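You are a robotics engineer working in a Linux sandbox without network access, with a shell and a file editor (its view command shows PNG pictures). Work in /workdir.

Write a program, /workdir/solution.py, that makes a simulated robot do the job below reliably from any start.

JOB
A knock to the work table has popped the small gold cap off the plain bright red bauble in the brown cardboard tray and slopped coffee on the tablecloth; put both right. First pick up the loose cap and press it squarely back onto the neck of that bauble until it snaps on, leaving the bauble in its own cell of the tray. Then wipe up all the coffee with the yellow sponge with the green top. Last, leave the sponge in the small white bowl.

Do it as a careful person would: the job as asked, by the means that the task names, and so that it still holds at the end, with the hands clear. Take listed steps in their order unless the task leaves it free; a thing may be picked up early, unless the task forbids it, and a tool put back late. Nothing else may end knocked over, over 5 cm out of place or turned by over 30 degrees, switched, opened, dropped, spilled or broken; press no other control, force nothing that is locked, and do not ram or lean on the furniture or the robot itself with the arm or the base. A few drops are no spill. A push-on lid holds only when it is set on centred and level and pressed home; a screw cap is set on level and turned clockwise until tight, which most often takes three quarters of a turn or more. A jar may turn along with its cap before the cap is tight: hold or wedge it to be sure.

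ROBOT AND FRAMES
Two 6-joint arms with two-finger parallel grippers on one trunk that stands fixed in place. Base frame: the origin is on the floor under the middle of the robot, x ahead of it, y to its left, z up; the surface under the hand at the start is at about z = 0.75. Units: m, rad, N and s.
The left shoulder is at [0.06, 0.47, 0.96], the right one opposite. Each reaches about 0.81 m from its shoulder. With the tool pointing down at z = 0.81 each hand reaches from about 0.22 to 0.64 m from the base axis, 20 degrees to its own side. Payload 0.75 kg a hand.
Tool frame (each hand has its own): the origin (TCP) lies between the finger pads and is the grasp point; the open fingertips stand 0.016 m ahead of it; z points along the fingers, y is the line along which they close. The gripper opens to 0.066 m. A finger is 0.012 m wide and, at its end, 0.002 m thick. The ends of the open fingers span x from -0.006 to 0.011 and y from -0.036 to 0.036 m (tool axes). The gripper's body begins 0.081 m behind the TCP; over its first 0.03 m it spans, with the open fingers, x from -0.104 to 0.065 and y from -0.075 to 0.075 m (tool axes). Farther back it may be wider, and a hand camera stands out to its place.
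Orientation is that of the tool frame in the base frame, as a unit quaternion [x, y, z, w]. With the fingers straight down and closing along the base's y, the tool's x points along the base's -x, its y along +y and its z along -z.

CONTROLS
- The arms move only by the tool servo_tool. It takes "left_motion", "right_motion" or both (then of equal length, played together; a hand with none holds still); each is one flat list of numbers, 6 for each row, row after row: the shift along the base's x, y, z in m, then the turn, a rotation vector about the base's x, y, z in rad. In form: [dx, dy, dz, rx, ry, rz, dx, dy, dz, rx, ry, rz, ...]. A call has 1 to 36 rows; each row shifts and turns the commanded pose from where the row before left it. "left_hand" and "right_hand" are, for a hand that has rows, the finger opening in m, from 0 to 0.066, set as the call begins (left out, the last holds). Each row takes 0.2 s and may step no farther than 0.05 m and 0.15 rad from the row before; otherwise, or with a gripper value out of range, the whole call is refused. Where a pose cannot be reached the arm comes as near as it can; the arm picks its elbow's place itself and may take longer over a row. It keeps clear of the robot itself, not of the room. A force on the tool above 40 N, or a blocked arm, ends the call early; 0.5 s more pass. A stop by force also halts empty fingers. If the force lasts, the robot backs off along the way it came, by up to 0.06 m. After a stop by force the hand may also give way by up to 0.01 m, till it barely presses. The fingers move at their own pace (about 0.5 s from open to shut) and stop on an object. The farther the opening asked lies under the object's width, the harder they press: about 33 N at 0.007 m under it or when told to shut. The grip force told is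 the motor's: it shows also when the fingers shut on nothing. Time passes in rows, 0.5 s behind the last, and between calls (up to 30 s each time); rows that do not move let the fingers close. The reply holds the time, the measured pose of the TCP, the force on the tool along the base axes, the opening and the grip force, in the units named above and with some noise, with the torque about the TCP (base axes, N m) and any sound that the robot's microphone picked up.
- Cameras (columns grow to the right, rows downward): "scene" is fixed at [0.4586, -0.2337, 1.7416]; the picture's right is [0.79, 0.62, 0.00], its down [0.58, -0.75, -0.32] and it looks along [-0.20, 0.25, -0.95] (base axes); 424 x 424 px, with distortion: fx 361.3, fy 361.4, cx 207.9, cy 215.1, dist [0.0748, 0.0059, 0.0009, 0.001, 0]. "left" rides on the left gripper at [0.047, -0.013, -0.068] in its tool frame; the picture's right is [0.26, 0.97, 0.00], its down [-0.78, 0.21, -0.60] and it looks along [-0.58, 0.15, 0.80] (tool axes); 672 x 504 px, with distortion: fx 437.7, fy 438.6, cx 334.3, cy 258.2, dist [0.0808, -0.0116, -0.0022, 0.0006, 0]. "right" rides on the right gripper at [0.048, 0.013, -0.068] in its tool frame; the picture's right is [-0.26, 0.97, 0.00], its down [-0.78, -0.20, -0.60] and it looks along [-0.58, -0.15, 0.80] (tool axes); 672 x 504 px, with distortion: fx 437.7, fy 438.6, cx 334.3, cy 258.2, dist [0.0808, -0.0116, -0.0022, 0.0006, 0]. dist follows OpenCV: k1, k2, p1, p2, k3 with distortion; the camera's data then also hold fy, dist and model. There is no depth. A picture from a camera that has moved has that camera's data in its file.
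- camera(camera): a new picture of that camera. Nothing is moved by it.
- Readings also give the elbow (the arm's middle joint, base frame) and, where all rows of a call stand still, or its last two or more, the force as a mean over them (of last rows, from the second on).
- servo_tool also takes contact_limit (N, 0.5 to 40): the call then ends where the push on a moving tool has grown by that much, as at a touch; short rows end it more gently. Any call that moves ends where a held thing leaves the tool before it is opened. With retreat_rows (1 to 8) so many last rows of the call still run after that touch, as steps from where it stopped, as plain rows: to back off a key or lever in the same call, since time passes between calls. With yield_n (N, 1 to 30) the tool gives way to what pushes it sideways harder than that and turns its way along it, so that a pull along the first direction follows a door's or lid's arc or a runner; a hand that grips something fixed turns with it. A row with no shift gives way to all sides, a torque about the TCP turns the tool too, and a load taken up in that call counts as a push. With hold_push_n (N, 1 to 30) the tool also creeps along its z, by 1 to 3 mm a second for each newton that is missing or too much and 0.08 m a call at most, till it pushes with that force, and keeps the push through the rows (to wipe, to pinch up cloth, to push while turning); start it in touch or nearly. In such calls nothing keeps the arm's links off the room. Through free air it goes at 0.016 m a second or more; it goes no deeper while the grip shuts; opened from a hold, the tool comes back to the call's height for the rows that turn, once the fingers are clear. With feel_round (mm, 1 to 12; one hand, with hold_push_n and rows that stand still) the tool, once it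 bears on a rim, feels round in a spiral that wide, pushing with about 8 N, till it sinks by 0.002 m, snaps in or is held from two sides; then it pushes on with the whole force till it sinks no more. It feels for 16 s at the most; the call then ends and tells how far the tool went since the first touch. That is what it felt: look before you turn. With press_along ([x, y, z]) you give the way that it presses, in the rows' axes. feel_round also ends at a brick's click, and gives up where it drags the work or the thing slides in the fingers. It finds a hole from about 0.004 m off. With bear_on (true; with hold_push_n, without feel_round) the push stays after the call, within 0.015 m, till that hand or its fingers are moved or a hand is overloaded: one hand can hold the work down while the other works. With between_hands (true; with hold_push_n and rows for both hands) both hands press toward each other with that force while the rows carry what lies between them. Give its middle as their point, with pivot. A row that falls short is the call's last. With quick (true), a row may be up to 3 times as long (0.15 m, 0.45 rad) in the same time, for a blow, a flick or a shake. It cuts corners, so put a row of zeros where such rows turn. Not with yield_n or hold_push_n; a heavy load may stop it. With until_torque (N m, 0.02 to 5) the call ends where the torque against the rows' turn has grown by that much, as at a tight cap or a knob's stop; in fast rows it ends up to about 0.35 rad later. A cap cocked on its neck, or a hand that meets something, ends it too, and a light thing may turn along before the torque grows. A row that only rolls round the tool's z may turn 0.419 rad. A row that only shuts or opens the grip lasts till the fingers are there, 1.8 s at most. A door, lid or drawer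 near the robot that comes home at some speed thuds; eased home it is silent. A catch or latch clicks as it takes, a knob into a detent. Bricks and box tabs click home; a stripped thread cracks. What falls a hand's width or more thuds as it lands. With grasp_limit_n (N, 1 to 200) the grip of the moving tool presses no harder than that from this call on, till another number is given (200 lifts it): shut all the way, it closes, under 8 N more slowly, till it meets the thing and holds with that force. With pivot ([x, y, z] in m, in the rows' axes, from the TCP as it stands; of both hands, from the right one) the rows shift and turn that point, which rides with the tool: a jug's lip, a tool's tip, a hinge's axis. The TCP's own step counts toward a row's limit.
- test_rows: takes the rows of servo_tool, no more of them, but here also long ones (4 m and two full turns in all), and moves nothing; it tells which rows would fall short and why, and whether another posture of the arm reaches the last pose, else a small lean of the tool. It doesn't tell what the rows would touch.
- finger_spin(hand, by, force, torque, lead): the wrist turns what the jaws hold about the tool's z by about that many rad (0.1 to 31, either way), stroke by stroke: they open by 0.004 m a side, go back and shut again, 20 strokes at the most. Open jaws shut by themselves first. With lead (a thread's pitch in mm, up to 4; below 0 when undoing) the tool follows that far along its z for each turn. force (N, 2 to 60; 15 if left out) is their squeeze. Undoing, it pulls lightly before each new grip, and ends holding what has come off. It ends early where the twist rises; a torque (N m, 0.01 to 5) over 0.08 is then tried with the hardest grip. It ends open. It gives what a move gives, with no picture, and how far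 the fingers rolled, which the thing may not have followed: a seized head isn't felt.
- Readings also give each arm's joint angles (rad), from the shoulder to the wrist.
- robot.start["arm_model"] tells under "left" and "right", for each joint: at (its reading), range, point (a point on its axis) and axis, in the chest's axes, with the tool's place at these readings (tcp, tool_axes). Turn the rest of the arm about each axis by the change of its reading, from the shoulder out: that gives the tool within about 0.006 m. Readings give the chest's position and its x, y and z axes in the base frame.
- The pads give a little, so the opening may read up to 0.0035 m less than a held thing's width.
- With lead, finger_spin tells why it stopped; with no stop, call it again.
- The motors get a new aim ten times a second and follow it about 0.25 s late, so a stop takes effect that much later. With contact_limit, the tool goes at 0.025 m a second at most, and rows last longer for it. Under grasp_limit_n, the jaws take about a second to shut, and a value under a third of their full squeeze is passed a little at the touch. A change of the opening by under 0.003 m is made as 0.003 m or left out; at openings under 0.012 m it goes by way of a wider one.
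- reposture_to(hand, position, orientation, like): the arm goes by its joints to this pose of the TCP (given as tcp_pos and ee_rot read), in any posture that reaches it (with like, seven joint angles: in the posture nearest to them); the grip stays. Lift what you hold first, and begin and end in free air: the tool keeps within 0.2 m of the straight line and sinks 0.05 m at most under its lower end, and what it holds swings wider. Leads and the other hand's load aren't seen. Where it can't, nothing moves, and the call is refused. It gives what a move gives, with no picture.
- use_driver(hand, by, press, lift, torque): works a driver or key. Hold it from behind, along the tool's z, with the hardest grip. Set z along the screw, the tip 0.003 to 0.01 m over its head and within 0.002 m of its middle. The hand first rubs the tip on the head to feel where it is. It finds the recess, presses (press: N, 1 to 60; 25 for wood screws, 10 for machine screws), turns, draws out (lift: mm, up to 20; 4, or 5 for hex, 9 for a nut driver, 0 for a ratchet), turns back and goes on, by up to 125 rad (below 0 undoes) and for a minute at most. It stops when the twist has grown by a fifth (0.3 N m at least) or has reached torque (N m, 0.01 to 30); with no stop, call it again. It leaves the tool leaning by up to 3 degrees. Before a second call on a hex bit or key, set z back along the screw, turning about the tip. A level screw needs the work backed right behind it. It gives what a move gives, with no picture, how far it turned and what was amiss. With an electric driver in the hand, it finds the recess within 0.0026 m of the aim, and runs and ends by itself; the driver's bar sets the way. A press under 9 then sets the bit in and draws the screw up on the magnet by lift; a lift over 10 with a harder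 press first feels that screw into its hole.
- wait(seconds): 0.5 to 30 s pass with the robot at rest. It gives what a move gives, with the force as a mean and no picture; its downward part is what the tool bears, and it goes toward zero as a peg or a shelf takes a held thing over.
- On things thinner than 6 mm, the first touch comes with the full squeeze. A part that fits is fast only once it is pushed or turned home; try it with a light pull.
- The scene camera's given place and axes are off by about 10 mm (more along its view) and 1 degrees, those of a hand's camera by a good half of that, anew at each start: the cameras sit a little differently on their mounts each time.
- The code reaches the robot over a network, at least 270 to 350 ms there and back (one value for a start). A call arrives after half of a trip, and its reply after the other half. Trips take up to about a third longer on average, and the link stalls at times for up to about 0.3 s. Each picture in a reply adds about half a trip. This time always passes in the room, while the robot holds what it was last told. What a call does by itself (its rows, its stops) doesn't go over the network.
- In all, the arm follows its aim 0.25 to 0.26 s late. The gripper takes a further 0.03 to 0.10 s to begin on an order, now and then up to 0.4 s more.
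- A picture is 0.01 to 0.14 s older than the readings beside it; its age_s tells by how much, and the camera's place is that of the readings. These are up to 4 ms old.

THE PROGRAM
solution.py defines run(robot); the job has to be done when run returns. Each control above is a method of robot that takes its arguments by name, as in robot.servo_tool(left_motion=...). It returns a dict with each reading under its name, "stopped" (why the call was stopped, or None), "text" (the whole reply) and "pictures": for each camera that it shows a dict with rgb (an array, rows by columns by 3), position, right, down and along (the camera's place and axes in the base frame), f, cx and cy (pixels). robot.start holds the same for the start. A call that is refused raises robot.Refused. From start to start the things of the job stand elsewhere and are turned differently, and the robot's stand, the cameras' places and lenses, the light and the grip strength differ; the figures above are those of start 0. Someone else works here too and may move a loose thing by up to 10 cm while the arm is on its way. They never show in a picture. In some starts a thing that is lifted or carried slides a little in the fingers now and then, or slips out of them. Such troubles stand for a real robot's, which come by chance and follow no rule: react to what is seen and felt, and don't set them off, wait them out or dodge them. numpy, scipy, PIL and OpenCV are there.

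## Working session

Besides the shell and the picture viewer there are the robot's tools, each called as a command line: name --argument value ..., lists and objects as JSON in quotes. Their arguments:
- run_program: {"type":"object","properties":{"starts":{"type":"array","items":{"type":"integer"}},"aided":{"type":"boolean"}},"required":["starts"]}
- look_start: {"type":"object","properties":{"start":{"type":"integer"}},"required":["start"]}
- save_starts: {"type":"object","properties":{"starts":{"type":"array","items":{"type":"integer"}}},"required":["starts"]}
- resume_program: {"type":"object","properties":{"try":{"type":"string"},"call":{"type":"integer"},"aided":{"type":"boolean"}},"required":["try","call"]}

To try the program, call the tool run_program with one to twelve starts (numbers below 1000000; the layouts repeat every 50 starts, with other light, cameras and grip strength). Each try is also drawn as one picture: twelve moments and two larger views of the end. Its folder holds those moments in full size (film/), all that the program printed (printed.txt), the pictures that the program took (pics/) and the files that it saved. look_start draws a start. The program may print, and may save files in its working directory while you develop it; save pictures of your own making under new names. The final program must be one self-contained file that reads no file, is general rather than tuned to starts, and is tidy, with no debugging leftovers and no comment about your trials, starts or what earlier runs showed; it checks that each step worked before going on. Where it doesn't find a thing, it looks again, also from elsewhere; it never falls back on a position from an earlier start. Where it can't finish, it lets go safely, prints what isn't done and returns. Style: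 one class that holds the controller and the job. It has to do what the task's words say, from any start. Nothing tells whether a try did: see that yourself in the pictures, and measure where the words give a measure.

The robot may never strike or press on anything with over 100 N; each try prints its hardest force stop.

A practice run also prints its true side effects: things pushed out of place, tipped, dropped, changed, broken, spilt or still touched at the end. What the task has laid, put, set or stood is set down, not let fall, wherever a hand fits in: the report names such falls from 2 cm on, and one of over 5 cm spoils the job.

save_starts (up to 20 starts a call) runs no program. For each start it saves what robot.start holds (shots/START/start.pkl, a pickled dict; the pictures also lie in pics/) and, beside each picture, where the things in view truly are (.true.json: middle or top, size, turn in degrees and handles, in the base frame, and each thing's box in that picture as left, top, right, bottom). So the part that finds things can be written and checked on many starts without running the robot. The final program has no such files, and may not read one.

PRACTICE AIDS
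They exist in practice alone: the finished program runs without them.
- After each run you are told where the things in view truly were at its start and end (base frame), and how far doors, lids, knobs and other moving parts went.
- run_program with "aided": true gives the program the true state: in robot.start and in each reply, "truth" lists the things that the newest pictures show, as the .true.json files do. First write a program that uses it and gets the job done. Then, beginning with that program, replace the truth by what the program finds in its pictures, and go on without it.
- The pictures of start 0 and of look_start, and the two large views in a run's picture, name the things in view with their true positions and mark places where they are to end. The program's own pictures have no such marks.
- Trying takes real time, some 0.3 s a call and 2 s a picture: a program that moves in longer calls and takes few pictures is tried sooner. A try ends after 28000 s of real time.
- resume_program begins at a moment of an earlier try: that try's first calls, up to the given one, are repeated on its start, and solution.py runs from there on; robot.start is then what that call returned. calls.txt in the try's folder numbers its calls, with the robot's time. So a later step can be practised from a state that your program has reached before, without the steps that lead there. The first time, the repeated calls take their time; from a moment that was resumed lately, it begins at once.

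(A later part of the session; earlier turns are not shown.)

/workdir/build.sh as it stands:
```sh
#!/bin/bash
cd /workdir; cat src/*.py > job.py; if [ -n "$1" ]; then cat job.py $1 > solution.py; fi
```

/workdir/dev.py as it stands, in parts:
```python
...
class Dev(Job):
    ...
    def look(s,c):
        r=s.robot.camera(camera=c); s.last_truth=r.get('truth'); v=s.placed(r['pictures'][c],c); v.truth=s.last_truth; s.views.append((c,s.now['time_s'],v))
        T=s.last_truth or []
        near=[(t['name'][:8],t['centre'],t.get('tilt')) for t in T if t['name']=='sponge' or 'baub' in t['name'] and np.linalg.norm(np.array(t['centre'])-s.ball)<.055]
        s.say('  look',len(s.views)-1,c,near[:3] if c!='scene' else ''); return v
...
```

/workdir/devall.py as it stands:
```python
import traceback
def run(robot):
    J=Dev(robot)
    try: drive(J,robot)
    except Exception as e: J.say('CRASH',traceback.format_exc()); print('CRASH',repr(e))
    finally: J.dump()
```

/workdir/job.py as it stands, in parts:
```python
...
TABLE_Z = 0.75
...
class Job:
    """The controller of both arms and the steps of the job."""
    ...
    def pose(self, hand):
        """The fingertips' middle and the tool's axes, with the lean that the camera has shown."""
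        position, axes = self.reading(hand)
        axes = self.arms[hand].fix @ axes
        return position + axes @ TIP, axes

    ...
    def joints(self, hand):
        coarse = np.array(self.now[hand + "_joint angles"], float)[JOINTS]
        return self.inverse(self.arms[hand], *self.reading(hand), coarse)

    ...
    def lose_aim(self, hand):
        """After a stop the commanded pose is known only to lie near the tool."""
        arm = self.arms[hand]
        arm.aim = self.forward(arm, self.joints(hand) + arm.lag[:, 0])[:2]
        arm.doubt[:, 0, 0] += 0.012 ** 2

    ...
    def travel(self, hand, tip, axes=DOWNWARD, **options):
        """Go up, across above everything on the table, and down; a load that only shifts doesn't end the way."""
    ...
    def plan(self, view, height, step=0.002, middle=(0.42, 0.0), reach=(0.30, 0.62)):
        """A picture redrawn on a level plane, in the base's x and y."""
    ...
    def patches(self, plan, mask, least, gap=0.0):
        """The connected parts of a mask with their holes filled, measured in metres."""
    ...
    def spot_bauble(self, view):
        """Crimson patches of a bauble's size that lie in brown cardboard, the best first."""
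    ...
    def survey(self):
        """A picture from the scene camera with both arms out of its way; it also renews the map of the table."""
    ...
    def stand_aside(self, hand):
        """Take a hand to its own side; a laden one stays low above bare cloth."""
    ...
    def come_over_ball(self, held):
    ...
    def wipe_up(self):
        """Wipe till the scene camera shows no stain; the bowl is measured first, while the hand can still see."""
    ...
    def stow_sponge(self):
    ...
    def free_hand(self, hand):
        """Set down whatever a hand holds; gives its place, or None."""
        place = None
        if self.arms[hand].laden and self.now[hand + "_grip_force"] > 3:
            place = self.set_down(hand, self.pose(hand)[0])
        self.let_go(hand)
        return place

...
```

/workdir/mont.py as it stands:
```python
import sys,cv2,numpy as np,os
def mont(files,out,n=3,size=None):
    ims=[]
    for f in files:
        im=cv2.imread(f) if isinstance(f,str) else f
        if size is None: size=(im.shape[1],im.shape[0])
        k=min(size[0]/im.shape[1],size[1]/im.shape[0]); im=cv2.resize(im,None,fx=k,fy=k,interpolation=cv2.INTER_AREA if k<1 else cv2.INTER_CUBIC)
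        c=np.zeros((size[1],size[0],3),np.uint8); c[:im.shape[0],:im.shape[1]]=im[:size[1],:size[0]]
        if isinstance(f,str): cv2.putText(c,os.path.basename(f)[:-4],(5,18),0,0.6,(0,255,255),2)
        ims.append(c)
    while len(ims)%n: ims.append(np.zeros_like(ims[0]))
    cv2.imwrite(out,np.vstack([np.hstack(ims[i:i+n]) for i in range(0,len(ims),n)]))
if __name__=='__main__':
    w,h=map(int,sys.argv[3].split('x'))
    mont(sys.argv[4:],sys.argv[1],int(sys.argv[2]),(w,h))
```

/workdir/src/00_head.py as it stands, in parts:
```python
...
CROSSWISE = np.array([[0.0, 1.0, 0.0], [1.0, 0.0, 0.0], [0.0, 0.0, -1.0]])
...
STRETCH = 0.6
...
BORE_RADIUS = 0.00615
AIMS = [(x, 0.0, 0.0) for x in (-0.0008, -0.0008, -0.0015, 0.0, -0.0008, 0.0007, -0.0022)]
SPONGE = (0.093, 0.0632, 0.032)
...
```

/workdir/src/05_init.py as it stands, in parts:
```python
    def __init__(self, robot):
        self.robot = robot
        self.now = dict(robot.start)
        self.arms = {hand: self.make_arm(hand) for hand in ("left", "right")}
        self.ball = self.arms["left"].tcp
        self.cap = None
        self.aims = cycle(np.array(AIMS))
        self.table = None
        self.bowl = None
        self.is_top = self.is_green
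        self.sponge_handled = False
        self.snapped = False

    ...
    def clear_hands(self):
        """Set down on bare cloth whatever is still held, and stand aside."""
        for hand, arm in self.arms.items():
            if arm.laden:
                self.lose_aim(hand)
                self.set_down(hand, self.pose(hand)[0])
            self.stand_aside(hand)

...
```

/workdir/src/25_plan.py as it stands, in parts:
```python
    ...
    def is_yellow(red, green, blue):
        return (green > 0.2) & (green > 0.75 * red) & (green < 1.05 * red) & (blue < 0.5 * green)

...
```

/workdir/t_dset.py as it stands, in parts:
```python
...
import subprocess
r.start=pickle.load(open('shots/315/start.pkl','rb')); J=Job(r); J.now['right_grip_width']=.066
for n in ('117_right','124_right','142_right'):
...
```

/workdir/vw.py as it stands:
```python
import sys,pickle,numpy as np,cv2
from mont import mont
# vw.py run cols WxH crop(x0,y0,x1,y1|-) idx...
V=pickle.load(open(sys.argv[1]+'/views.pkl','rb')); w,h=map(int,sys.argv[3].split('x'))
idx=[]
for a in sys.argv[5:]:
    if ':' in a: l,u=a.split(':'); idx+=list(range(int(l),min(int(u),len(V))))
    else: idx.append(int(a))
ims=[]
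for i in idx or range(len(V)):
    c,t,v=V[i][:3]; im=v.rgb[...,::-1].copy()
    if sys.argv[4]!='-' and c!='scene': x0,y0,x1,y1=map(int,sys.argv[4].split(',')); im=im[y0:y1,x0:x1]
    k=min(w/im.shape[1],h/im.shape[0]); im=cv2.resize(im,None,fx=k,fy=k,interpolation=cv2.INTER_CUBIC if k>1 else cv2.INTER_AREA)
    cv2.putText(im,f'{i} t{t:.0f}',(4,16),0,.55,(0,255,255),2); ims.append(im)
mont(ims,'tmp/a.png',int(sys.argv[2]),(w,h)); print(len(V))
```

```bash
cd /workdir && grep -v '   \.' runs/061_start311/log.txt | grep -E 'TOUCH|find_held|find_neck|look|cap_on_cloth|find_vertical' | sed 's/  */ /g; s/ left \[\]//' | awk '{printf "%s%s", $0, (/TOUCH/?"\n":" | ")}' | sed 's/t[0-9]* //g; s/find_//g; s/ share=/ s/g; s/axis=//g' | cut -c1-420 | head -20
```

```text
look 0 scene  | look 1 scene  | look 2 | vertical {up=[-10.9 -22.7 999.7] doubt=0.006244} | cap_on_cloth [291. -28.6 750. ] | look 3 | cap_on_cloth [290.8 -28.6 750. ] | look 4 | cap_on_cloth [290.3 -28.8 750.5] | look 5 | vertical {up=[ 5.7 -0. 1000. ] doubt=0.005956} | look 6 | vertical {up=[ 12.1 3.8 999.9] doubt=0.006243} | look 7 | neck {[ -6.9 -1.6 1000. ] s0.5833} | look 8 | held [-0.7 0. 0.7] | TOUCH False of
look 9 | neck {[-10. -6.6 999.9] s0.6667} | look 10 | held [-0.3 0. 0.7] | TOUCH False off [0.4 0.3 1.3] aim [-1.1 -0.2 35. ] held [-0.3 0. 0.7] F [-6.7 5.2 11.2]
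look 11 | neck {[167.3 -33.6 985.3] s0.3611} | look 12 | neck {[152.6 -31.4 987.8] s0.3889} | look 13 | neck {[ 5.6 -4.8 1000. ] s0.8333} | look 14 | vertical {up=[ -2.1 2.1 1000. ] doubt=0.007808} | cap_on_cloth [295.6 302.1 750. ] | look 15 | cap_on_cloth [293.7 300.4 750. ] | look 16 | cap_on_cloth [293.4 299.8 750.5] | look 17 | vertical {up=[-16.2 -10. 999.8] doubt=0.006919} | look 18 | vertical {up=[ 7.4 5.8 10
look 21 | neck {[ 22.4 6.5 999.7] s0.5694} | look 22 | held [0.4 0. 1. ] | TOUCH False off [ 1. -1.1 0.6] aim [ 0.8 0.2 35. ] held [0.4 0. 1. ] F [-10. 8.3 8.8]
look 23 | neck {[ 34.7 -2.1 999.4] s0.6389} | look 24 | held [0.4 0. 1. ] | TOUCH False off [ 0.2 -0.6 0.7] aim [ 0.4 -0.1 35. ] held [0.4 0. 1. ] F [-9.3 6.9 8.6]
look 25 | neck {[ 25.5 9.1 999.6] s0.5556} | look 26 | held [0.4 0. 1. ] | TOUCH False off [ 0.4 -0.4 0.9] aim [ 1.6 0.3 35. ] held [0.4 0. 1. ] F [-2.5 1.9 11.6]
look 27 | neck {[ 17.9 4.5 999.8] s0.5556} | look 28 | held [0.4 0. 1. ] | TOUCH False off [ 0.2 -0.2 0.4] aim [-1.6 0.2 35. ] held [0.4 0. 1. ] F [-8.3 6.3 9.6]
look 29 | neck {[ 25.6 -2.7 999.7] s0.6389} | look 30 | held [0.6 0. 1. ] | TOUCH False off [ 1.3 -0.8 2.8] aim [ 0.1 -0.1 35. ] held [0.6 0. 1. ] F [-5.3 2.6 14. ]
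look 31 | neck {[ 20.3 -4.5 999.8] s0.5972} | look 32 | held [0.8 0. 1. ] | TOUCH False off [ 1.3 -0.5 2.7] aim [-0.1 -0.2 35. ] held [0.8 0. 1. ] F [ 0.3 0.9 14.4]
look 33 | neck {[ 24.6 -1.4 999.7] s0.6667} | look 34 | held [0.9 0. 1. ] | TOUCH False off [ 1.6 -0.1 2.6] aim [-0.6 -0. 35. ] held [0.9 0. 1. ] F [-4.3 4. 11.9]
look 35 | neck {[ 34.4 14.7 999.3] s0.5833} | look 36 | held [0.9 0. 1. ] | TOUCH False off [ 1.2 -1.3 2.5] aim [ 1.2 0.5 35. ] held [0.9 0. 1. ] F [-4.8 4.2 13.6]
look 37 | neck {[ 39.3 16.1 999.1] s0.4444} | look 38 | held [0.9 0. 1. ] | TOUCH False off [ 0.8 -0.7 2.5] aim [ 0.6 0.6 35. ] held [0.9 0. 1. ] F [-2.2 1.9 13.5]
look 39 | neck {[ 31.2 15.1 999.4] s0.5278} | look 40 | held [1. 0. 1.] | TOUCH False off [ 1.2 -0.6 1.8] aim [ 1.8 0.5 35. ] held [1. 0. 1.] F [-7.9 6.6 11.9]
look 41 | neck {[ 22. 22.9 999.5] s0.625} | look 42 | neck {[ 13. 21.8 999.7] s0.625} | look 43 | vertical {up=[ -4.3 2.9 1000. ] doubt=0.004912} | cap_on_cloth [292. 303.1 750. ] | look 44 | cap_on_cloth [291.9 301.4 750. ] | look 45 | cap_on_cloth [291.8 301. 750.3] | look 46 | vertical {up=[ 8.7 -4.1 1000. ] doubt=0.00584} | look 47 | vertical {up=[ -5.2 4.5 1000. ] doubt=0.006343} | look 48 | neck {[ 14.5 17.5 99
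look 50 | neck {[ 28.1 30.4 999.1] s0.6111} | look 51 | held [ 0.1 -0. 0.9] | TOUCH False off [ 0.9 -0.4 1.8] aim [ 0.2 1.1 35. ] held [ 0.1 -0. 0.9] F [-6.4 5.9 12.1]
look 52 | neck {[ 12.8 38.1 999.2] s0.5278} | look 53 | held [0.3 0. 0.9] | TOUCH True off [-0.1 0.9 -2. ] aim [-0.4 1.3 35. ] held [0.3 0. 0.9] F [-3.8 3.3 7.7]
look 54 | vertical {up=[ 4.7 12. 999.9] doubt=0.00638} | look 55 | look 56 | look 57 | vertical {up=[ -0.8 -35.6 999.4] doubt=0.008073} | look 58 | look 59 | look 60 | vertical {up=[ -6.7 6.5 1000. ] doubt=0.008923} | look 61 | look 62 | 
```

```bash
cd /workdir && python vw.py runs/061_start311 4 330x330 170,90,500,420 7 8 10 11 22 28 30 40 41 49 53 55; grep -n -B12 -A1 't78 TOUCH' runs/061_start311/log.txt | cut -c1-150; grep -B8 -A1 't200 TOUCH' runs/061_start311/log.txt | cut -c1-150
```

```text
63
48-t60 find_neck {axis=[  -6.9   -1.6 1000. ] share=0.5833}
49-t60 sits_as_before True
50-t63    . l [374.4 229.5 823.9] F [-2.2  0.3 -3.3] w 14.5 g 31 q [ 38  21 106  -1  54  38]  
51-t63   look 8 left []
52-t63 find_held [-0.7  0.   0.7]
53-t66    . l [374.8 229.2 824.4] F [-2.4  2.6 -4.1] w 14.5 g 31 q [ 38  21 106  -1  54  38]  
54-t68    . l [375.3 227.8 824.6] F [ 6.1 -5.3 -0.7] w 14.5 g 31 q [ 38  21 106  -1  54  38]  
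55-t70    . l [373.8 228.5 824.9] F [-5.1  4.6 -4.3] w 14.5 g 31 q [ 38  21 106  -1  54  39]  
56-t72    . l [374.2 227.9 825.3] F [ 1.6 -1.7 -1.9] w 14.5 g 31 q [ 38  21 106  -1  54  38]  
57-t74    . l [375.2 228.4 825.6] F [-0.7 -0.1 -2.1] w 14.5 g 31 q [ 37  21 106  -1  54  38]  
58-t76    . l [375.4 228.2 825.8] F [ 1.   0.  -2.3] w 14.5 g 31 q [ 37  21 106  -1  54  38]  
59-t78    . l [374.6 228.9 820.7] F [-2.3  1.8 10.6] w 14.5 g 31 q [ 37  21 106  -1  54  38]  
60:t78 TOUCH False off [ 1.  -0.4  0.9] aim [-1.  -0.1 35. ] held [-0.7  0.   0.7] F [-2.3  1.8 10.6]
61-t80    . l [376.6 226.3 826.3] F [-0.6  0.2 -3.1] w 14.5 g 31 q [ 37  21 106  -1  54  38]  
t190 find_neck {axis=[ 22.4   6.5 999.7] share=0.5694}
t190 sits_as_before True
t193    . l [372.2 228.9 825.6] F [-0.1 -0.3 -1. ] w 14.5 g 31 q [ 38  20 106  -1  54  38]  
t193   look 22 left []
t193 find_held [0.4 0.  1. ]
t196    . l [373.5 228.8 825.9] F [ 0.  -0.5 -0.8] w 14.5 g 31 q [ 37  20 106   0  54  37]  
t198    . l [374.1 228.4 826.2] F [-1.8  1.3 -0.2] w 14.5 g 31 q [ 37  20 106   0  54  37]  
t200    . l [373.6 228.8 820.5] F [-10.    8.3   8.8] w 14.5 g 31 q [ 37  21 106  -1  54  38]  
t200 TOUCH False off [ 1.  -1.1  0.6] aim [ 0.8  0.2 35. ] held [0.4 0.  1. ] F [-10.    8.3   8.8]
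t202    . l [376.5 226.8 823.5] F [ 2.5 -1.8 -3.7] w 14.5 g 31 q [ 37  21 106  -1  53  38]  
```

View /workdir/tmp/a.png

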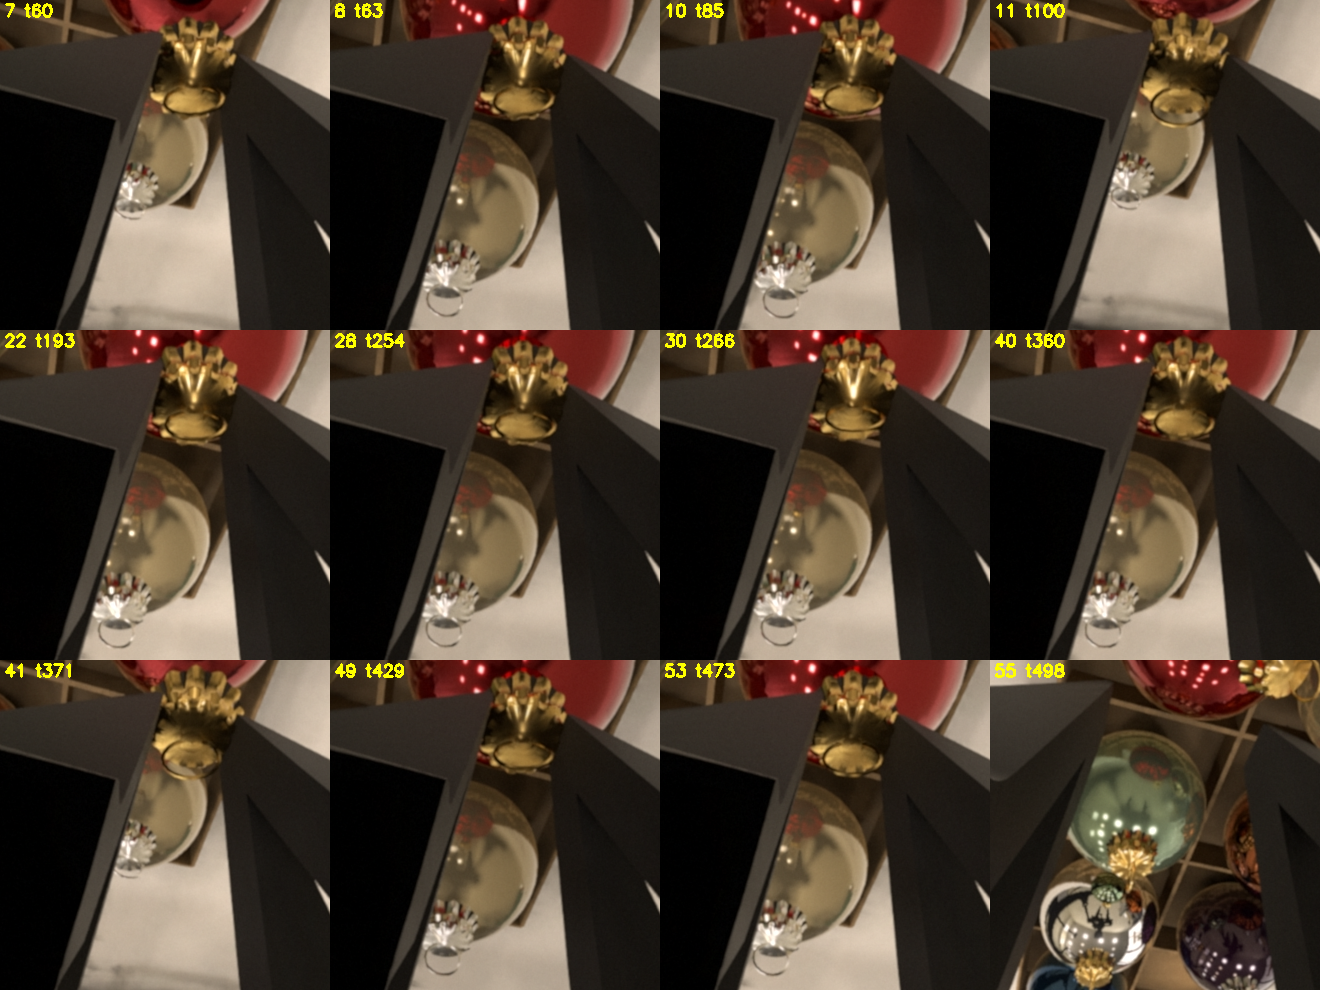

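```bash
cd /workdir && python - <<'E'
import glob,re,numpy as np
for d in sorted(glob.glob('runs/04[5-9]*')+glob.glob('runs/05[0-5]*')+glob.glob('runs/061*')):
    try: L=open(d+'/log.txt').read().split('\n')
    except: continue
    o=[]
    for l in L:
        m=re.search(r'TOUCH (\w+) off \[([^\]]*)\]',l)
        if m:
            off=[float(x) for x in m.group(2).split()]; o.append(('*' if m.group(1)=='True' else '')+'%.1f'%off[2])
        elif '> set_down (left' in l: o.append('|')
        elif '> set_upright' in l: o.append('U')
        elif '> press_from' in l: o.append('P')
    if o: print(d[5:].replace('_start',':'),' '.join(o),end='  ;  ')
E
```

```text
(no output)
```

```bash
cd /workdir && python - <<'E'
s=open('src/00_head.py').read()
a='AIMS = [(x, 0.0, 0.0) for x in (-0.0008, -0.0008, -0.0015, 0.0, -0.0008, 0.0007, -0.0022)]'
b='AIMS = 0.0001 * np.array([(-8, 0, 0), (-8, 0, 0), (-15, 0, 0), (-8, 7, 0), (-8, -7, 0), (-8, 0, 0), (0, 0, 0)])'
assert a in s; open('src/00_head.py','w').write(s.replace(a,b))
s=open('src/05_init.py').read(); open('src/05_init.py','w').write(s.replace('cycle(np.array(AIMS))','cycle(AIMS)'))
E
cat > devx.py <<'E'
def drive(J,robot):
    J.lose_aim('left'); J.lose_aim('right'); J.sponge_handled=True
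    J.wipe_up(); J.stow_sponge(); J.clear_hands(); print('done')
E
cat devbase.py devall.py devx.py > dev.py; ./build.sh dev.py; sed -n '145,165p' runs/058_start315/calls.txt | tr '\n' '|'
```

```text
145 276.6 s servo_tool|146 278.0 s servo_tool|147 280.7 s servo_tool|148 281.0 s camera|149 283.6 s servo_tool|150 285.2 s servo_tool|151 288.2 s servo_tool|152 288.6 s camera|153 294.9 s servo_tool|154 295.2 s camera|155 300.5 s servo_tool|156 300.8 s camera|157 301.7 s camera|158 305.1 s servo_tool|159 305.4 s camera|160 308.9 s servo_tool|161 309.2 s camera|162 312.5 s servo_tool|163 312.8 s camera|164 316.2 s servo_tool|165 316.5 s camera|
```

resume_program --try "058_start315" --call 155

```text
start 315: the program ran to its end; ended at 373 s after 39 calls; force stops 0; side effects: sponge was laid on the spill, not wiped over it; picture: runs/062_start315/film.png
truly, at the start (base frame, m): plain bauble middle [0.374, 0.278, 0.786], turned -90.0 degrees; sponge middle [0.276, -0.133, 0.766]; weighing bowl middle [0.433, -0.282, 0.774], turned 90.0 degrees; bauble cap middle [0.374, 0.206, 0.823], turned -90.0 degrees; bauble cap middle [0.374, 0.134, 0.823], turned -90.0 degrees; bauble cap middle [0.446, 0.206, 0.823], turned -90.0 degrees; bauble cap middle [0.446, 0.134, 0.823], turned -90.0 degrees; bauble cap middle [0.446, 0.278, 0.823], turned -90.0 degrees; plain bauble middle [0.374, 0.206, 0.786], turned -90.0 degrees; plain bauble middle [0.374, 0.134, 0.786], turned -90.0 degrees; bauble cap middle [0.374, 0.062, 0.823], turned -90.0 degrees; plain bauble middle [0.446, 0.206, 0.786], turned -90.0 degrees; plain bauble middle [0.446, 0.134, 0.786], turned -90.0 degrees; plain bauble middle [0.446, 0.278, 0.786], turned -90.0 degrees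; bauble tray middle [0.41, 0.17, 0.764], turned -90.0 degrees; plain bauble middle [0.374, 0.062, 0.786], turned -90.0 degrees
truly, at the end (base frame, m): plain bauble middle [0.37, 0.281, 0.786], turned -90.0 degrees; sponge middle [0.26, -0.16, 0.766]; weighing bowl middle [0.433, -0.282, 0.774], turned 90.0 degrees; bauble cap middle [0.374, 0.061, 0.823], turned -90.0 degrees; plain bauble middle [0.374, 0.061, 0.786], turned -90.0 degrees; bauble cap middle [0.374, 0.133, 0.823], turned -90.0 degrees; bauble cap middle [0.446, 0.133, 0.823], turned -90.0 degrees; plain bauble middle [0.374, 0.133, 0.786], turned -90.0 degrees; plain bauble middle [0.446, 0.133, 0.786], turned -90.0 degrees; bauble cap middle [0.374, 0.205, 0.823], turned -90.0 degrees; bauble cap middle [0.446, 0.205, 0.823], turned -90.0 degrees; turntable switch middle [0.529, 0.107, 0.767], slid to 0.0 (shut 0.0, open 0.014); kitchen scale tare button middle [0.539, -0.155, 0.769], slid to -0.0 (shut 0.0, open 0.002); bauble tray middle [0.41, 0.169, 0.764], turned -90.0 degrees; plain bauble middle [0.374, 0.205, 0.786], turned -90.0 degrees; plain bauble middle [0.446, 0.205, 0.786], turned -90.0 degrees
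truly, parts that move: kitchen scale tare button slides from 0 (shut) to 2 (open) mm: -0 at the start, -0 to -0 on the way, -0 at the end; turntable switch slides from 0 (shut) to 14 (open) mm: 0 at the start, 0 to 0 on the way, 0 at the end; heat press switch slides from 0 (shut) to 14 (open) mm: 0 at the start, 0 to 0 on the way, 0 at the end; engraver switch slides from 0 (shut) to 14 (open) mm: 0 at the start, 0 to 0 on the way, 0 at the end; cash box key turns from 0 (shut) to 90 (open) degrees: 0 at the start, 0 to 0 on the way, 0 at the end
CRASH RuntimeError('the sponge was not found')
```

```bash
cd /workdir && grep -v '   \.' runs/062_start315/log.txt | grep -E 'spot_sponge|locate|look' | cut -c1-150 | sed -n 8,24p; python vw.py runs/062_start315 3 448x336 - 5 6 7 8 11 12
```

```text
t323   look 4 right []
t323 locate (view {centre=[ 419.4 -283.8  799. ] way=[948.7 316.2   0. ] length=0.03423 width=0.02142 score=0.9172})
t331   look 5 right []
t336   look 6 right []
t342   look 7 scene 
t342   look 8 scene 
t346 > locate (right spot_sponge sponge None)
t346   look 9 scene 
t346 spot_sponge ()
t346   look 10 scene 
t346 spot_sponge ()
t351   look 11 right []
t351 spot_sponge ()
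t355   look 12 right []
t355 spot_sponge ()
t358   look 13 right []
t358 spot_sponge ()
18
```

View /workdir/tmp/a.png

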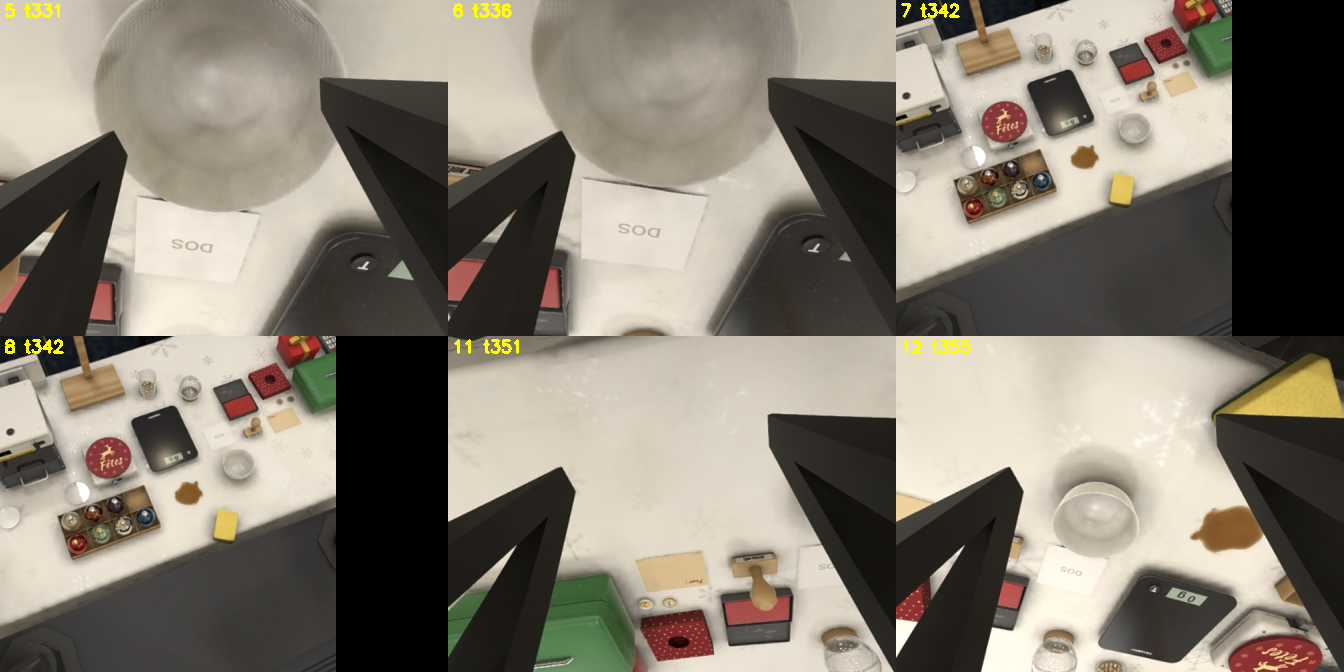

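```bash
cd /workdir && python - <<'E'
import pickle,numpy as np
from job import *
np.set_printoptions(precision=3,suppress=True,linewidth=150)
class R: pass
r=R(); r.start=pickle.load(open('shots/315/start.pkl','rb')); J=Job(r)
V=pickle.load(open('runs/062_start315/views.pkl','rb'))
for i in (9,12,13,14,15,16):
    v=V[i][2]; p=J.plan(v,.782); d=np.linalg.norm(p.points-[.26,-.16,.782],axis=-1)
    m=(d<.025)&p.seen
    if not m.any(): continue
    print(i,'rgb',np.array([np.percentile(c[m],[10,50,90]) for c in (p.red,p.green/p.red,p.blue/p.green)]).tolist())
    for k in (.5,.55,.6,.65):
        y=(p.green>.2)&(p.green>.75*p.red)&(p.green<1.05*p.red)&(p.blue<k*p.green)
        print('  ',k,[(q.centre.round(3).tolist(),round(q.length,3),round(q.width,3)) for q in J.patches(p,y,.002,.004)])
E
```

```text
9 rgb [[0.7324772119522095, 0.9941272139549255, 1.006028962135315], [0.9011526823043823, 0.9051119685173035, 0.971451187133789], [0.5183447360992431, 0.5242245197296143, 0.8788733601570129]]
   0.5 []
   0.55 [([0.233, -0.164, 0.782], np.float64(0.097), np.float64(0.059))]
   0.6 [([0.234, -0.165, 0.782], np.float64(0.1), np.float64(0.064))]
   0.65 [([0.235, -0.165, 0.782], np.float64(0.101), np.float64(0.066))]
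12 rgb [[0.8841535329818726, 0.9050248861312866, 0.9243047833442688], [0.8975315570831299, 0.8997775912284851, 0.9013689756393433], [0.5129607796669007, 0.5208388566970825, 0.5269547700881958]]
   0.5 []
   0.55 [([0.223, -0.167, 0.782], np.float64(0.108), np.float64(0.048))]
   0.6 [([0.223, -0.167, 0.782], np.float64(0.108), np.float64(0.048))]
   0.65 [([0.223, -0.166, 0.782], np.float64(0.11), np.float64(0.048))]
15 rgb [[0.8621127009391785, 0.8823511302471161, 0.9023425877094269], [0.8997372329235077, 0.9019302725791931, 0.9040299117565155], [0.5116136968135834, 0.5182651281356812, 0.5232605874538422]]
   0.5 []
   0.55 [([0.259, -0.158, 0.782], np.float64(0.093), np.float64(0.062))]
   0.6 [([0.258, -0.157, 0.782], np.float64(0.095), np.float64(0.062))]
   0.65 [([0.26, -0.156, 0.782], np.float64(0.096), np.float64(0.062))]
```

```bash
cd /workdir && sed -i 's/(green < 1.05 \* red) & (blue < 0.5 \* green)/(green < 1.05 * red) \& (blue < 0.6 * green)/' src/25_plan.py && grep -n 'blue < 0.6 \* green' src/25_plan.py && ./build.sh dev.py
```

```text
81:        return (green > 0.2) & (green > 0.75 * red) & (green < 1.05 * red) & (blue < 0.6 * green)
```

resume_program --try "058_start315" --call 155

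```text
start 315: the program ran to its end; ended at 484 s after 81 calls; force stops 0; side effects: none; picture: runs/063_start315/film.png
truly, at the start (base frame, m): plain bauble middle [0.374, 0.278, 0.786], turned -90.0 degrees; sponge middle [0.276, -0.133, 0.766]; weighing bowl middle [0.433, -0.282, 0.774], turned 90.0 degrees; bauble cap middle [0.374, 0.206, 0.823], turned -90.0 degrees; bauble cap middle [0.374, 0.134, 0.823], turned -90.0 degrees; bauble cap middle [0.446, 0.206, 0.823], turned -90.0 degrees; bauble cap middle [0.446, 0.134, 0.823], turned -90.0 degrees; bauble cap middle [0.446, 0.278, 0.823], turned -90.0 degrees; plain bauble middle [0.374, 0.206, 0.786], turned -90.0 degrees; plain bauble middle [0.374, 0.134, 0.786], turned -90.0 degrees; bauble cap middle [0.374, 0.062, 0.823], turned -90.0 degrees; plain bauble middle [0.446, 0.206, 0.786], turned -90.0 degrees; plain bauble middle [0.446, 0.134, 0.786], turned -90.0 degrees; plain bauble middle [0.446, 0.278, 0.786], turned -90.0 degrees; bauble tray middle [0.41, 0.17, 0.764], turned -90.0 degrees; plain bauble middle [0.374, 0.062, 0.786], turned -90.0 degrees
truly, at the end (base frame, m): plain bauble middle [0.37, 0.281, 0.786], turned -90.0 degrees; sponge middle [0.431, -0.286, 0.8]; weighing bowl middle [0.442, -0.279, 0.774], turned 93.0 degrees; bauble cap middle [0.365, 0.285, 0.823], turned -22.0 degrees; bauble cap middle [0.446, 0.277, 0.823], turned -90.0 degrees; bauble cap middle [0.374, 0.205, 0.823], turned -90.0 degrees; plain bauble middle [0.446, 0.277, 0.786], turned -90.0 degrees; heat press switch middle [0.534, 0.577, 0.771], slid to 0.0 (shut 0.0, open 0.014); rubber stamp middle [0.54, -0.39, 0.789], turned -90.0 degrees; plain bauble middle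 [0.374, 0.205, 0.786], turned -90.0 degrees; white print blank middle [0.545, 0.46, 0.751], turned -90.0 degrees; gift card middle [0.545, -0.51, 0.75], turned -90.0 degrees; bauble cap middle [0.446, 0.205, 0.823], turned -90.0 degrees; cash box key middle [0.52, -0.723, 0.79], turned to 0.0 degrees (shut 0.0, open 90.0); plain bauble middle [0.446, 0.205, 0.786], turned -90.0 degrees; engraver switch middle [0.634, 0.287, 0.95], slid to 0.0 (shut 0.0, open 0.014)
truly, parts that move: heat press switch slides from 0 (shut) to 14 (open) mm: 0 at the start, 0 to 0 on the way, 0 at the end; engraver switch slides from 0 (shut) to 14 (open) mm: 0 at the start, 0 to 0 on the way, 0 at the end; cash box key turns from 0 (shut) to 90 (open) degrees: 0 at the start, 0 to 0 on the way, 0 at the end; kitchen scale tare button slides from 0 (shut) to 2 (open) mm: -0 at the start, -0 to -0 on the way, -0 at the end; turntable switch slides from 0 (shut) to 14 (open) mm: 0 at the start, 0 to 0 on the way, 0 at the end; turntable plate turns from 0 (shut) to 360 (open) degrees: 0 at the start, 0 to 0 on the way, 0 at the end; cash box lid turns from 0 (shut) to 105 (open) degrees: -0 at the start, -0 to -0 on the way, -0 at the end
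done
```

```bash
cd /workdir && cat > devx.py <<'E'
def drive(J,robot):
    h='left'
    J.lose_aim('left'); J.lose_aim('right')
    J.table=J.plan(J.look('scene'),TABLE_Z); J.arms[h].laden=True
    J.ball=J.spot_bauble(J.survey())[0].centre
    J.come_over_ball(np.array([0,0,.001])); print('ball',J.ball.round(3))
    J.travel(h,[0.392,-0.02,.88]); print('far',J.pose(h)[0].round(3),(J.joints(h)*57.3).round())
    J.travel(h,[0.42,-0.06,.88]); print('beyond',J.pose(h)[0].round(3),(J.joints(h)*57.3).round())
    print('down at',J.free_hand(h).round(3)); J.stand_aside(h)
E
cat devbase.py devall.py devx.py > dev.py; ./build.sh dev.py
```

```text
(no output)
```

resume_program --try "058_start320" --call 48

```text
start 320: the program ran to its end; ended at 146 s after 20 calls; force stops 0; side effects: plain bauble/cap tipped; sponge was laid on the spill, not wiped over it; picture: runs/064_start320/film.png
truly, at the start (base frame, m): plain bauble middle [0.324, 0.278, 0.786], turned -90.0 degrees; sponge middle [0.277, -0.347, 0.766]; weighing bowl middle [0.41, -0.25, 0.774], turned -90.0 degrees; bauble cap middle [0.324, 0.134, 0.823], turned -90.0 degrees; bauble cap middle [0.324, 0.206, 0.823], turned -90.0 degrees; bauble cap middle [0.396, 0.134, 0.823], turned -90.0 degrees; bauble cap middle [0.324, 0.062, 0.823], turned -90.0 degrees; bauble cap middle [0.396, 0.206, 0.823], turned -90.0 degrees; plain bauble middle [0.324, 0.134, 0.786], turned -90.0 degrees; plain bauble middle [0.324, 0.206, 0.786], turned -90.0 degrees; bauble cap middle [0.396, 0.278, 0.823], turned -90.0 degrees; plain bauble middle [0.396, 0.134, 0.786], turned -90.0 degrees; plain bauble middle [0.324, 0.062, 0.786], turned -90.0 degrees; plain bauble middle [0.396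, 0.206, 0.786], turned -90.0 degrees; bauble tray middle [0.36, 0.17, 0.764], turned -90.0 degrees; plain bauble middle [0.396, 0.278, 0.786], turned -90.0 degrees
truly, at the end (base frame, m): plain bauble middle [0.324, 0.278, 0.786], turned -90.0 degrees; sponge middle [0.277, -0.347, 0.766]; weighing bowl middle [0.41, -0.25, 0.774], turned -90.0 degrees; bauble cap middle [0.396, 0.278, 0.823], turned -90.0 degrees; bauble cap middle [0.327, 0.331, 0.755], turned -56.0 degrees; rubber stamp middle [0.49, -0.39, 0.789], turned -90.0 degrees; plain bauble middle [0.396, 0.278, 0.786], turned -90.0 degrees; gift card middle [0.495, -0.51, 0.75], turned -90.0 degrees; bauble cap middle [0.324, 0.206, 0.823], turned -90.0 degrees; white print blank middle [0.495, 0.46, 0.751], turned -90.0 degrees; engraver switch middle [0.584, 0.287, 0.95], slid to 0.0 (shut 0.0, open 0.014); bauble cap middle [0.396, 0.206, 0.823], turned -90.0 degrees; start key middle [0.63, 0.34, 0.987], slid to -0.0 (shut 0.0, open 0.002); plain bauble middle [0.324, 0.206, 0.786], turned -90.0 degrees; plain bauble middle [0.396, 0.206, 0.786], turned -90.0 degrees; coin middle [0.565, -0.53, 0.751], turned -90.0 degrees
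truly, parts that move: turntable switch slides from 0 (shut) to 14 (open) mm: 0 at the start, 0 to 0 on the way, 0 at the end; turntable plate turns from 0 (shut) to 360 (open) degrees: 0 at the start, -0.5 to 0 on the way, -0.5 at the end; kitchen scale tare button slides from 0 (shut) to 2 (open) mm: -0 at the start, -0 to -0 on the way, -0 at the end; engraver switch slides from 0 (shut) to 14 (open) mm: 0 at the start, 0 to 0 on the way, 0 at the end; start key slides from 0 (shut) to 2 (open) mm: -0 at the start, -0 to -0 on the way, -0 at the end
ball [0.3 0.3 0.8]
far [ 0.4 -0.   0.9] [56. 58. 31. -1. 91. 57.]
beyond [ 0.4 -0.   0.9] [56. 58. 28. -0. 89. 56.]
down at [0.5 0.2 0.8]
```

```bash
cd /workdir && cut -c1-190 runs/064_start320/log.txt; python vw.py runs/064_start320 4 336x252 - 0:4; grep -n 'left the tool\|heard\|slip' -r runs/058_start320/*.txt | head
```

```text
t98   look 0 scene 
t104    . l [275.3 424.8 894.4] F [-1.6  1.2 -2.5] w 13.8 g 25 q [ 10 -18 139   2  58   9]  
t104   look 1 scene 
t104 spot_bauble ({centre=[314. 245. 784.] way=[1000.    0.    0.] length=0.054 width=0.052 score=0.8977})
t104 > locate (left spot_bauble red bauble [314. 245. 784.])
t107    . l [288.1 312.4 895. ] F [-2.7  1.8 -2.9] w 0.0 g 19 q [ 34  -8 129   0  58  34] heard: thud stopped in row 6 (left hand): the held thing left the tool; the commanded pose is now th
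t107 !! heard: thud stopped in row 6 (left hand): the held thing left the tool; the commanded pose is now the measured one
t110    . l [305.3 170.8 890.8] F [-4.1  3.6  0. ] w 0.0 g 20 q [ 51  12 104  -1  64  51]  
t110   look 2 left []
t110 find_vertical {up=[ -5.4  19.4 999.8] doubt=0.008173}
t110 spot_bauble ({centre=[323.5 289.1 784. ] way=[242.5 970.1   0. ] length=0.07088 width=0.05293 score=0.4289})
t113    . l [321.7 213.1 898.5] F [ 3.2 -4.  -1.1] w 0.0 g 20 q [ 44   8 109   0  62  43]  
t113   look 3 left []
t113 find_vertical {up=[ -3.7 -15.3 999.9] doubt=0.007777}
t113 spot_bauble ({centre=[319. 282. 784.] way=[1000.    0.    0.] length=0.06 width=0.058 score=0.7349})
t113 locate (view {centre=[319. 282. 784.] way=[1000.    0.    0.] length=0.06 width=0.058 score=0.7349})
t116    . l [319.1 283.1 876.4] F [ 0.3 -1.2 -2.3] w 0.0 g 20 q [ 35   2 121   0  56  35]  
t116   look 4 left []
t116 find_vertical {up=[-157.1  -82.6  984.1] doubt=0.01584}
t122    . l [385.4 -15.5 858.5] F [ 6.3 -9.3 -0.3] w 0.0 g 20 q [56 58 31 -1 91 57]  
t124    . l [394.6 -27.2 871.1] F [  9.1 -14.1   2.8] w 0.0 g 20 q [56 58 28  0 89 56]  
t124 > set_down (left [394.6 -27.2 871.1])
t130    . l [490.5 196.1 772.1] F [-12.2   8.1  -1.8] w 0.0 g 20 q [32 45 74  1 62 32]  
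t132    . l [487.7 195.8 755.6] F [-9.4  7.2 -1.6] w 0.0 g 20 q [32 45 76  0 58 31]  
t133    . l [487.  196.  753.2] F [-13.5   7.5   8.6] w 0.0 g 20 q [32 46 76  0 58 31]  
t135    . l [488.2 199.4 753. ] F [-11.4   9.7   9.6] w 33.8 g 0 q [32 46 76  0 59 31]  
t138    . l [491.8 192.9 810.9] F [ 14.9 -11.2  -0.2] w 35.1 g 0 q [32 41 72  0 67 32]  
t138 set_down [488. 196. 750.]
t139    . l [491.2 193.2 809.2] F [ 15.6 -10.2  -0.6] w 65.9 g 0 q [32 41 73  0 66 32]  
t145    . l [ 256.3  503.8 1050.6] F [-2.7 -2.3 -0.9] w 65.9 g 0 q [-11 -30 117   1  92 -10]  
5
```

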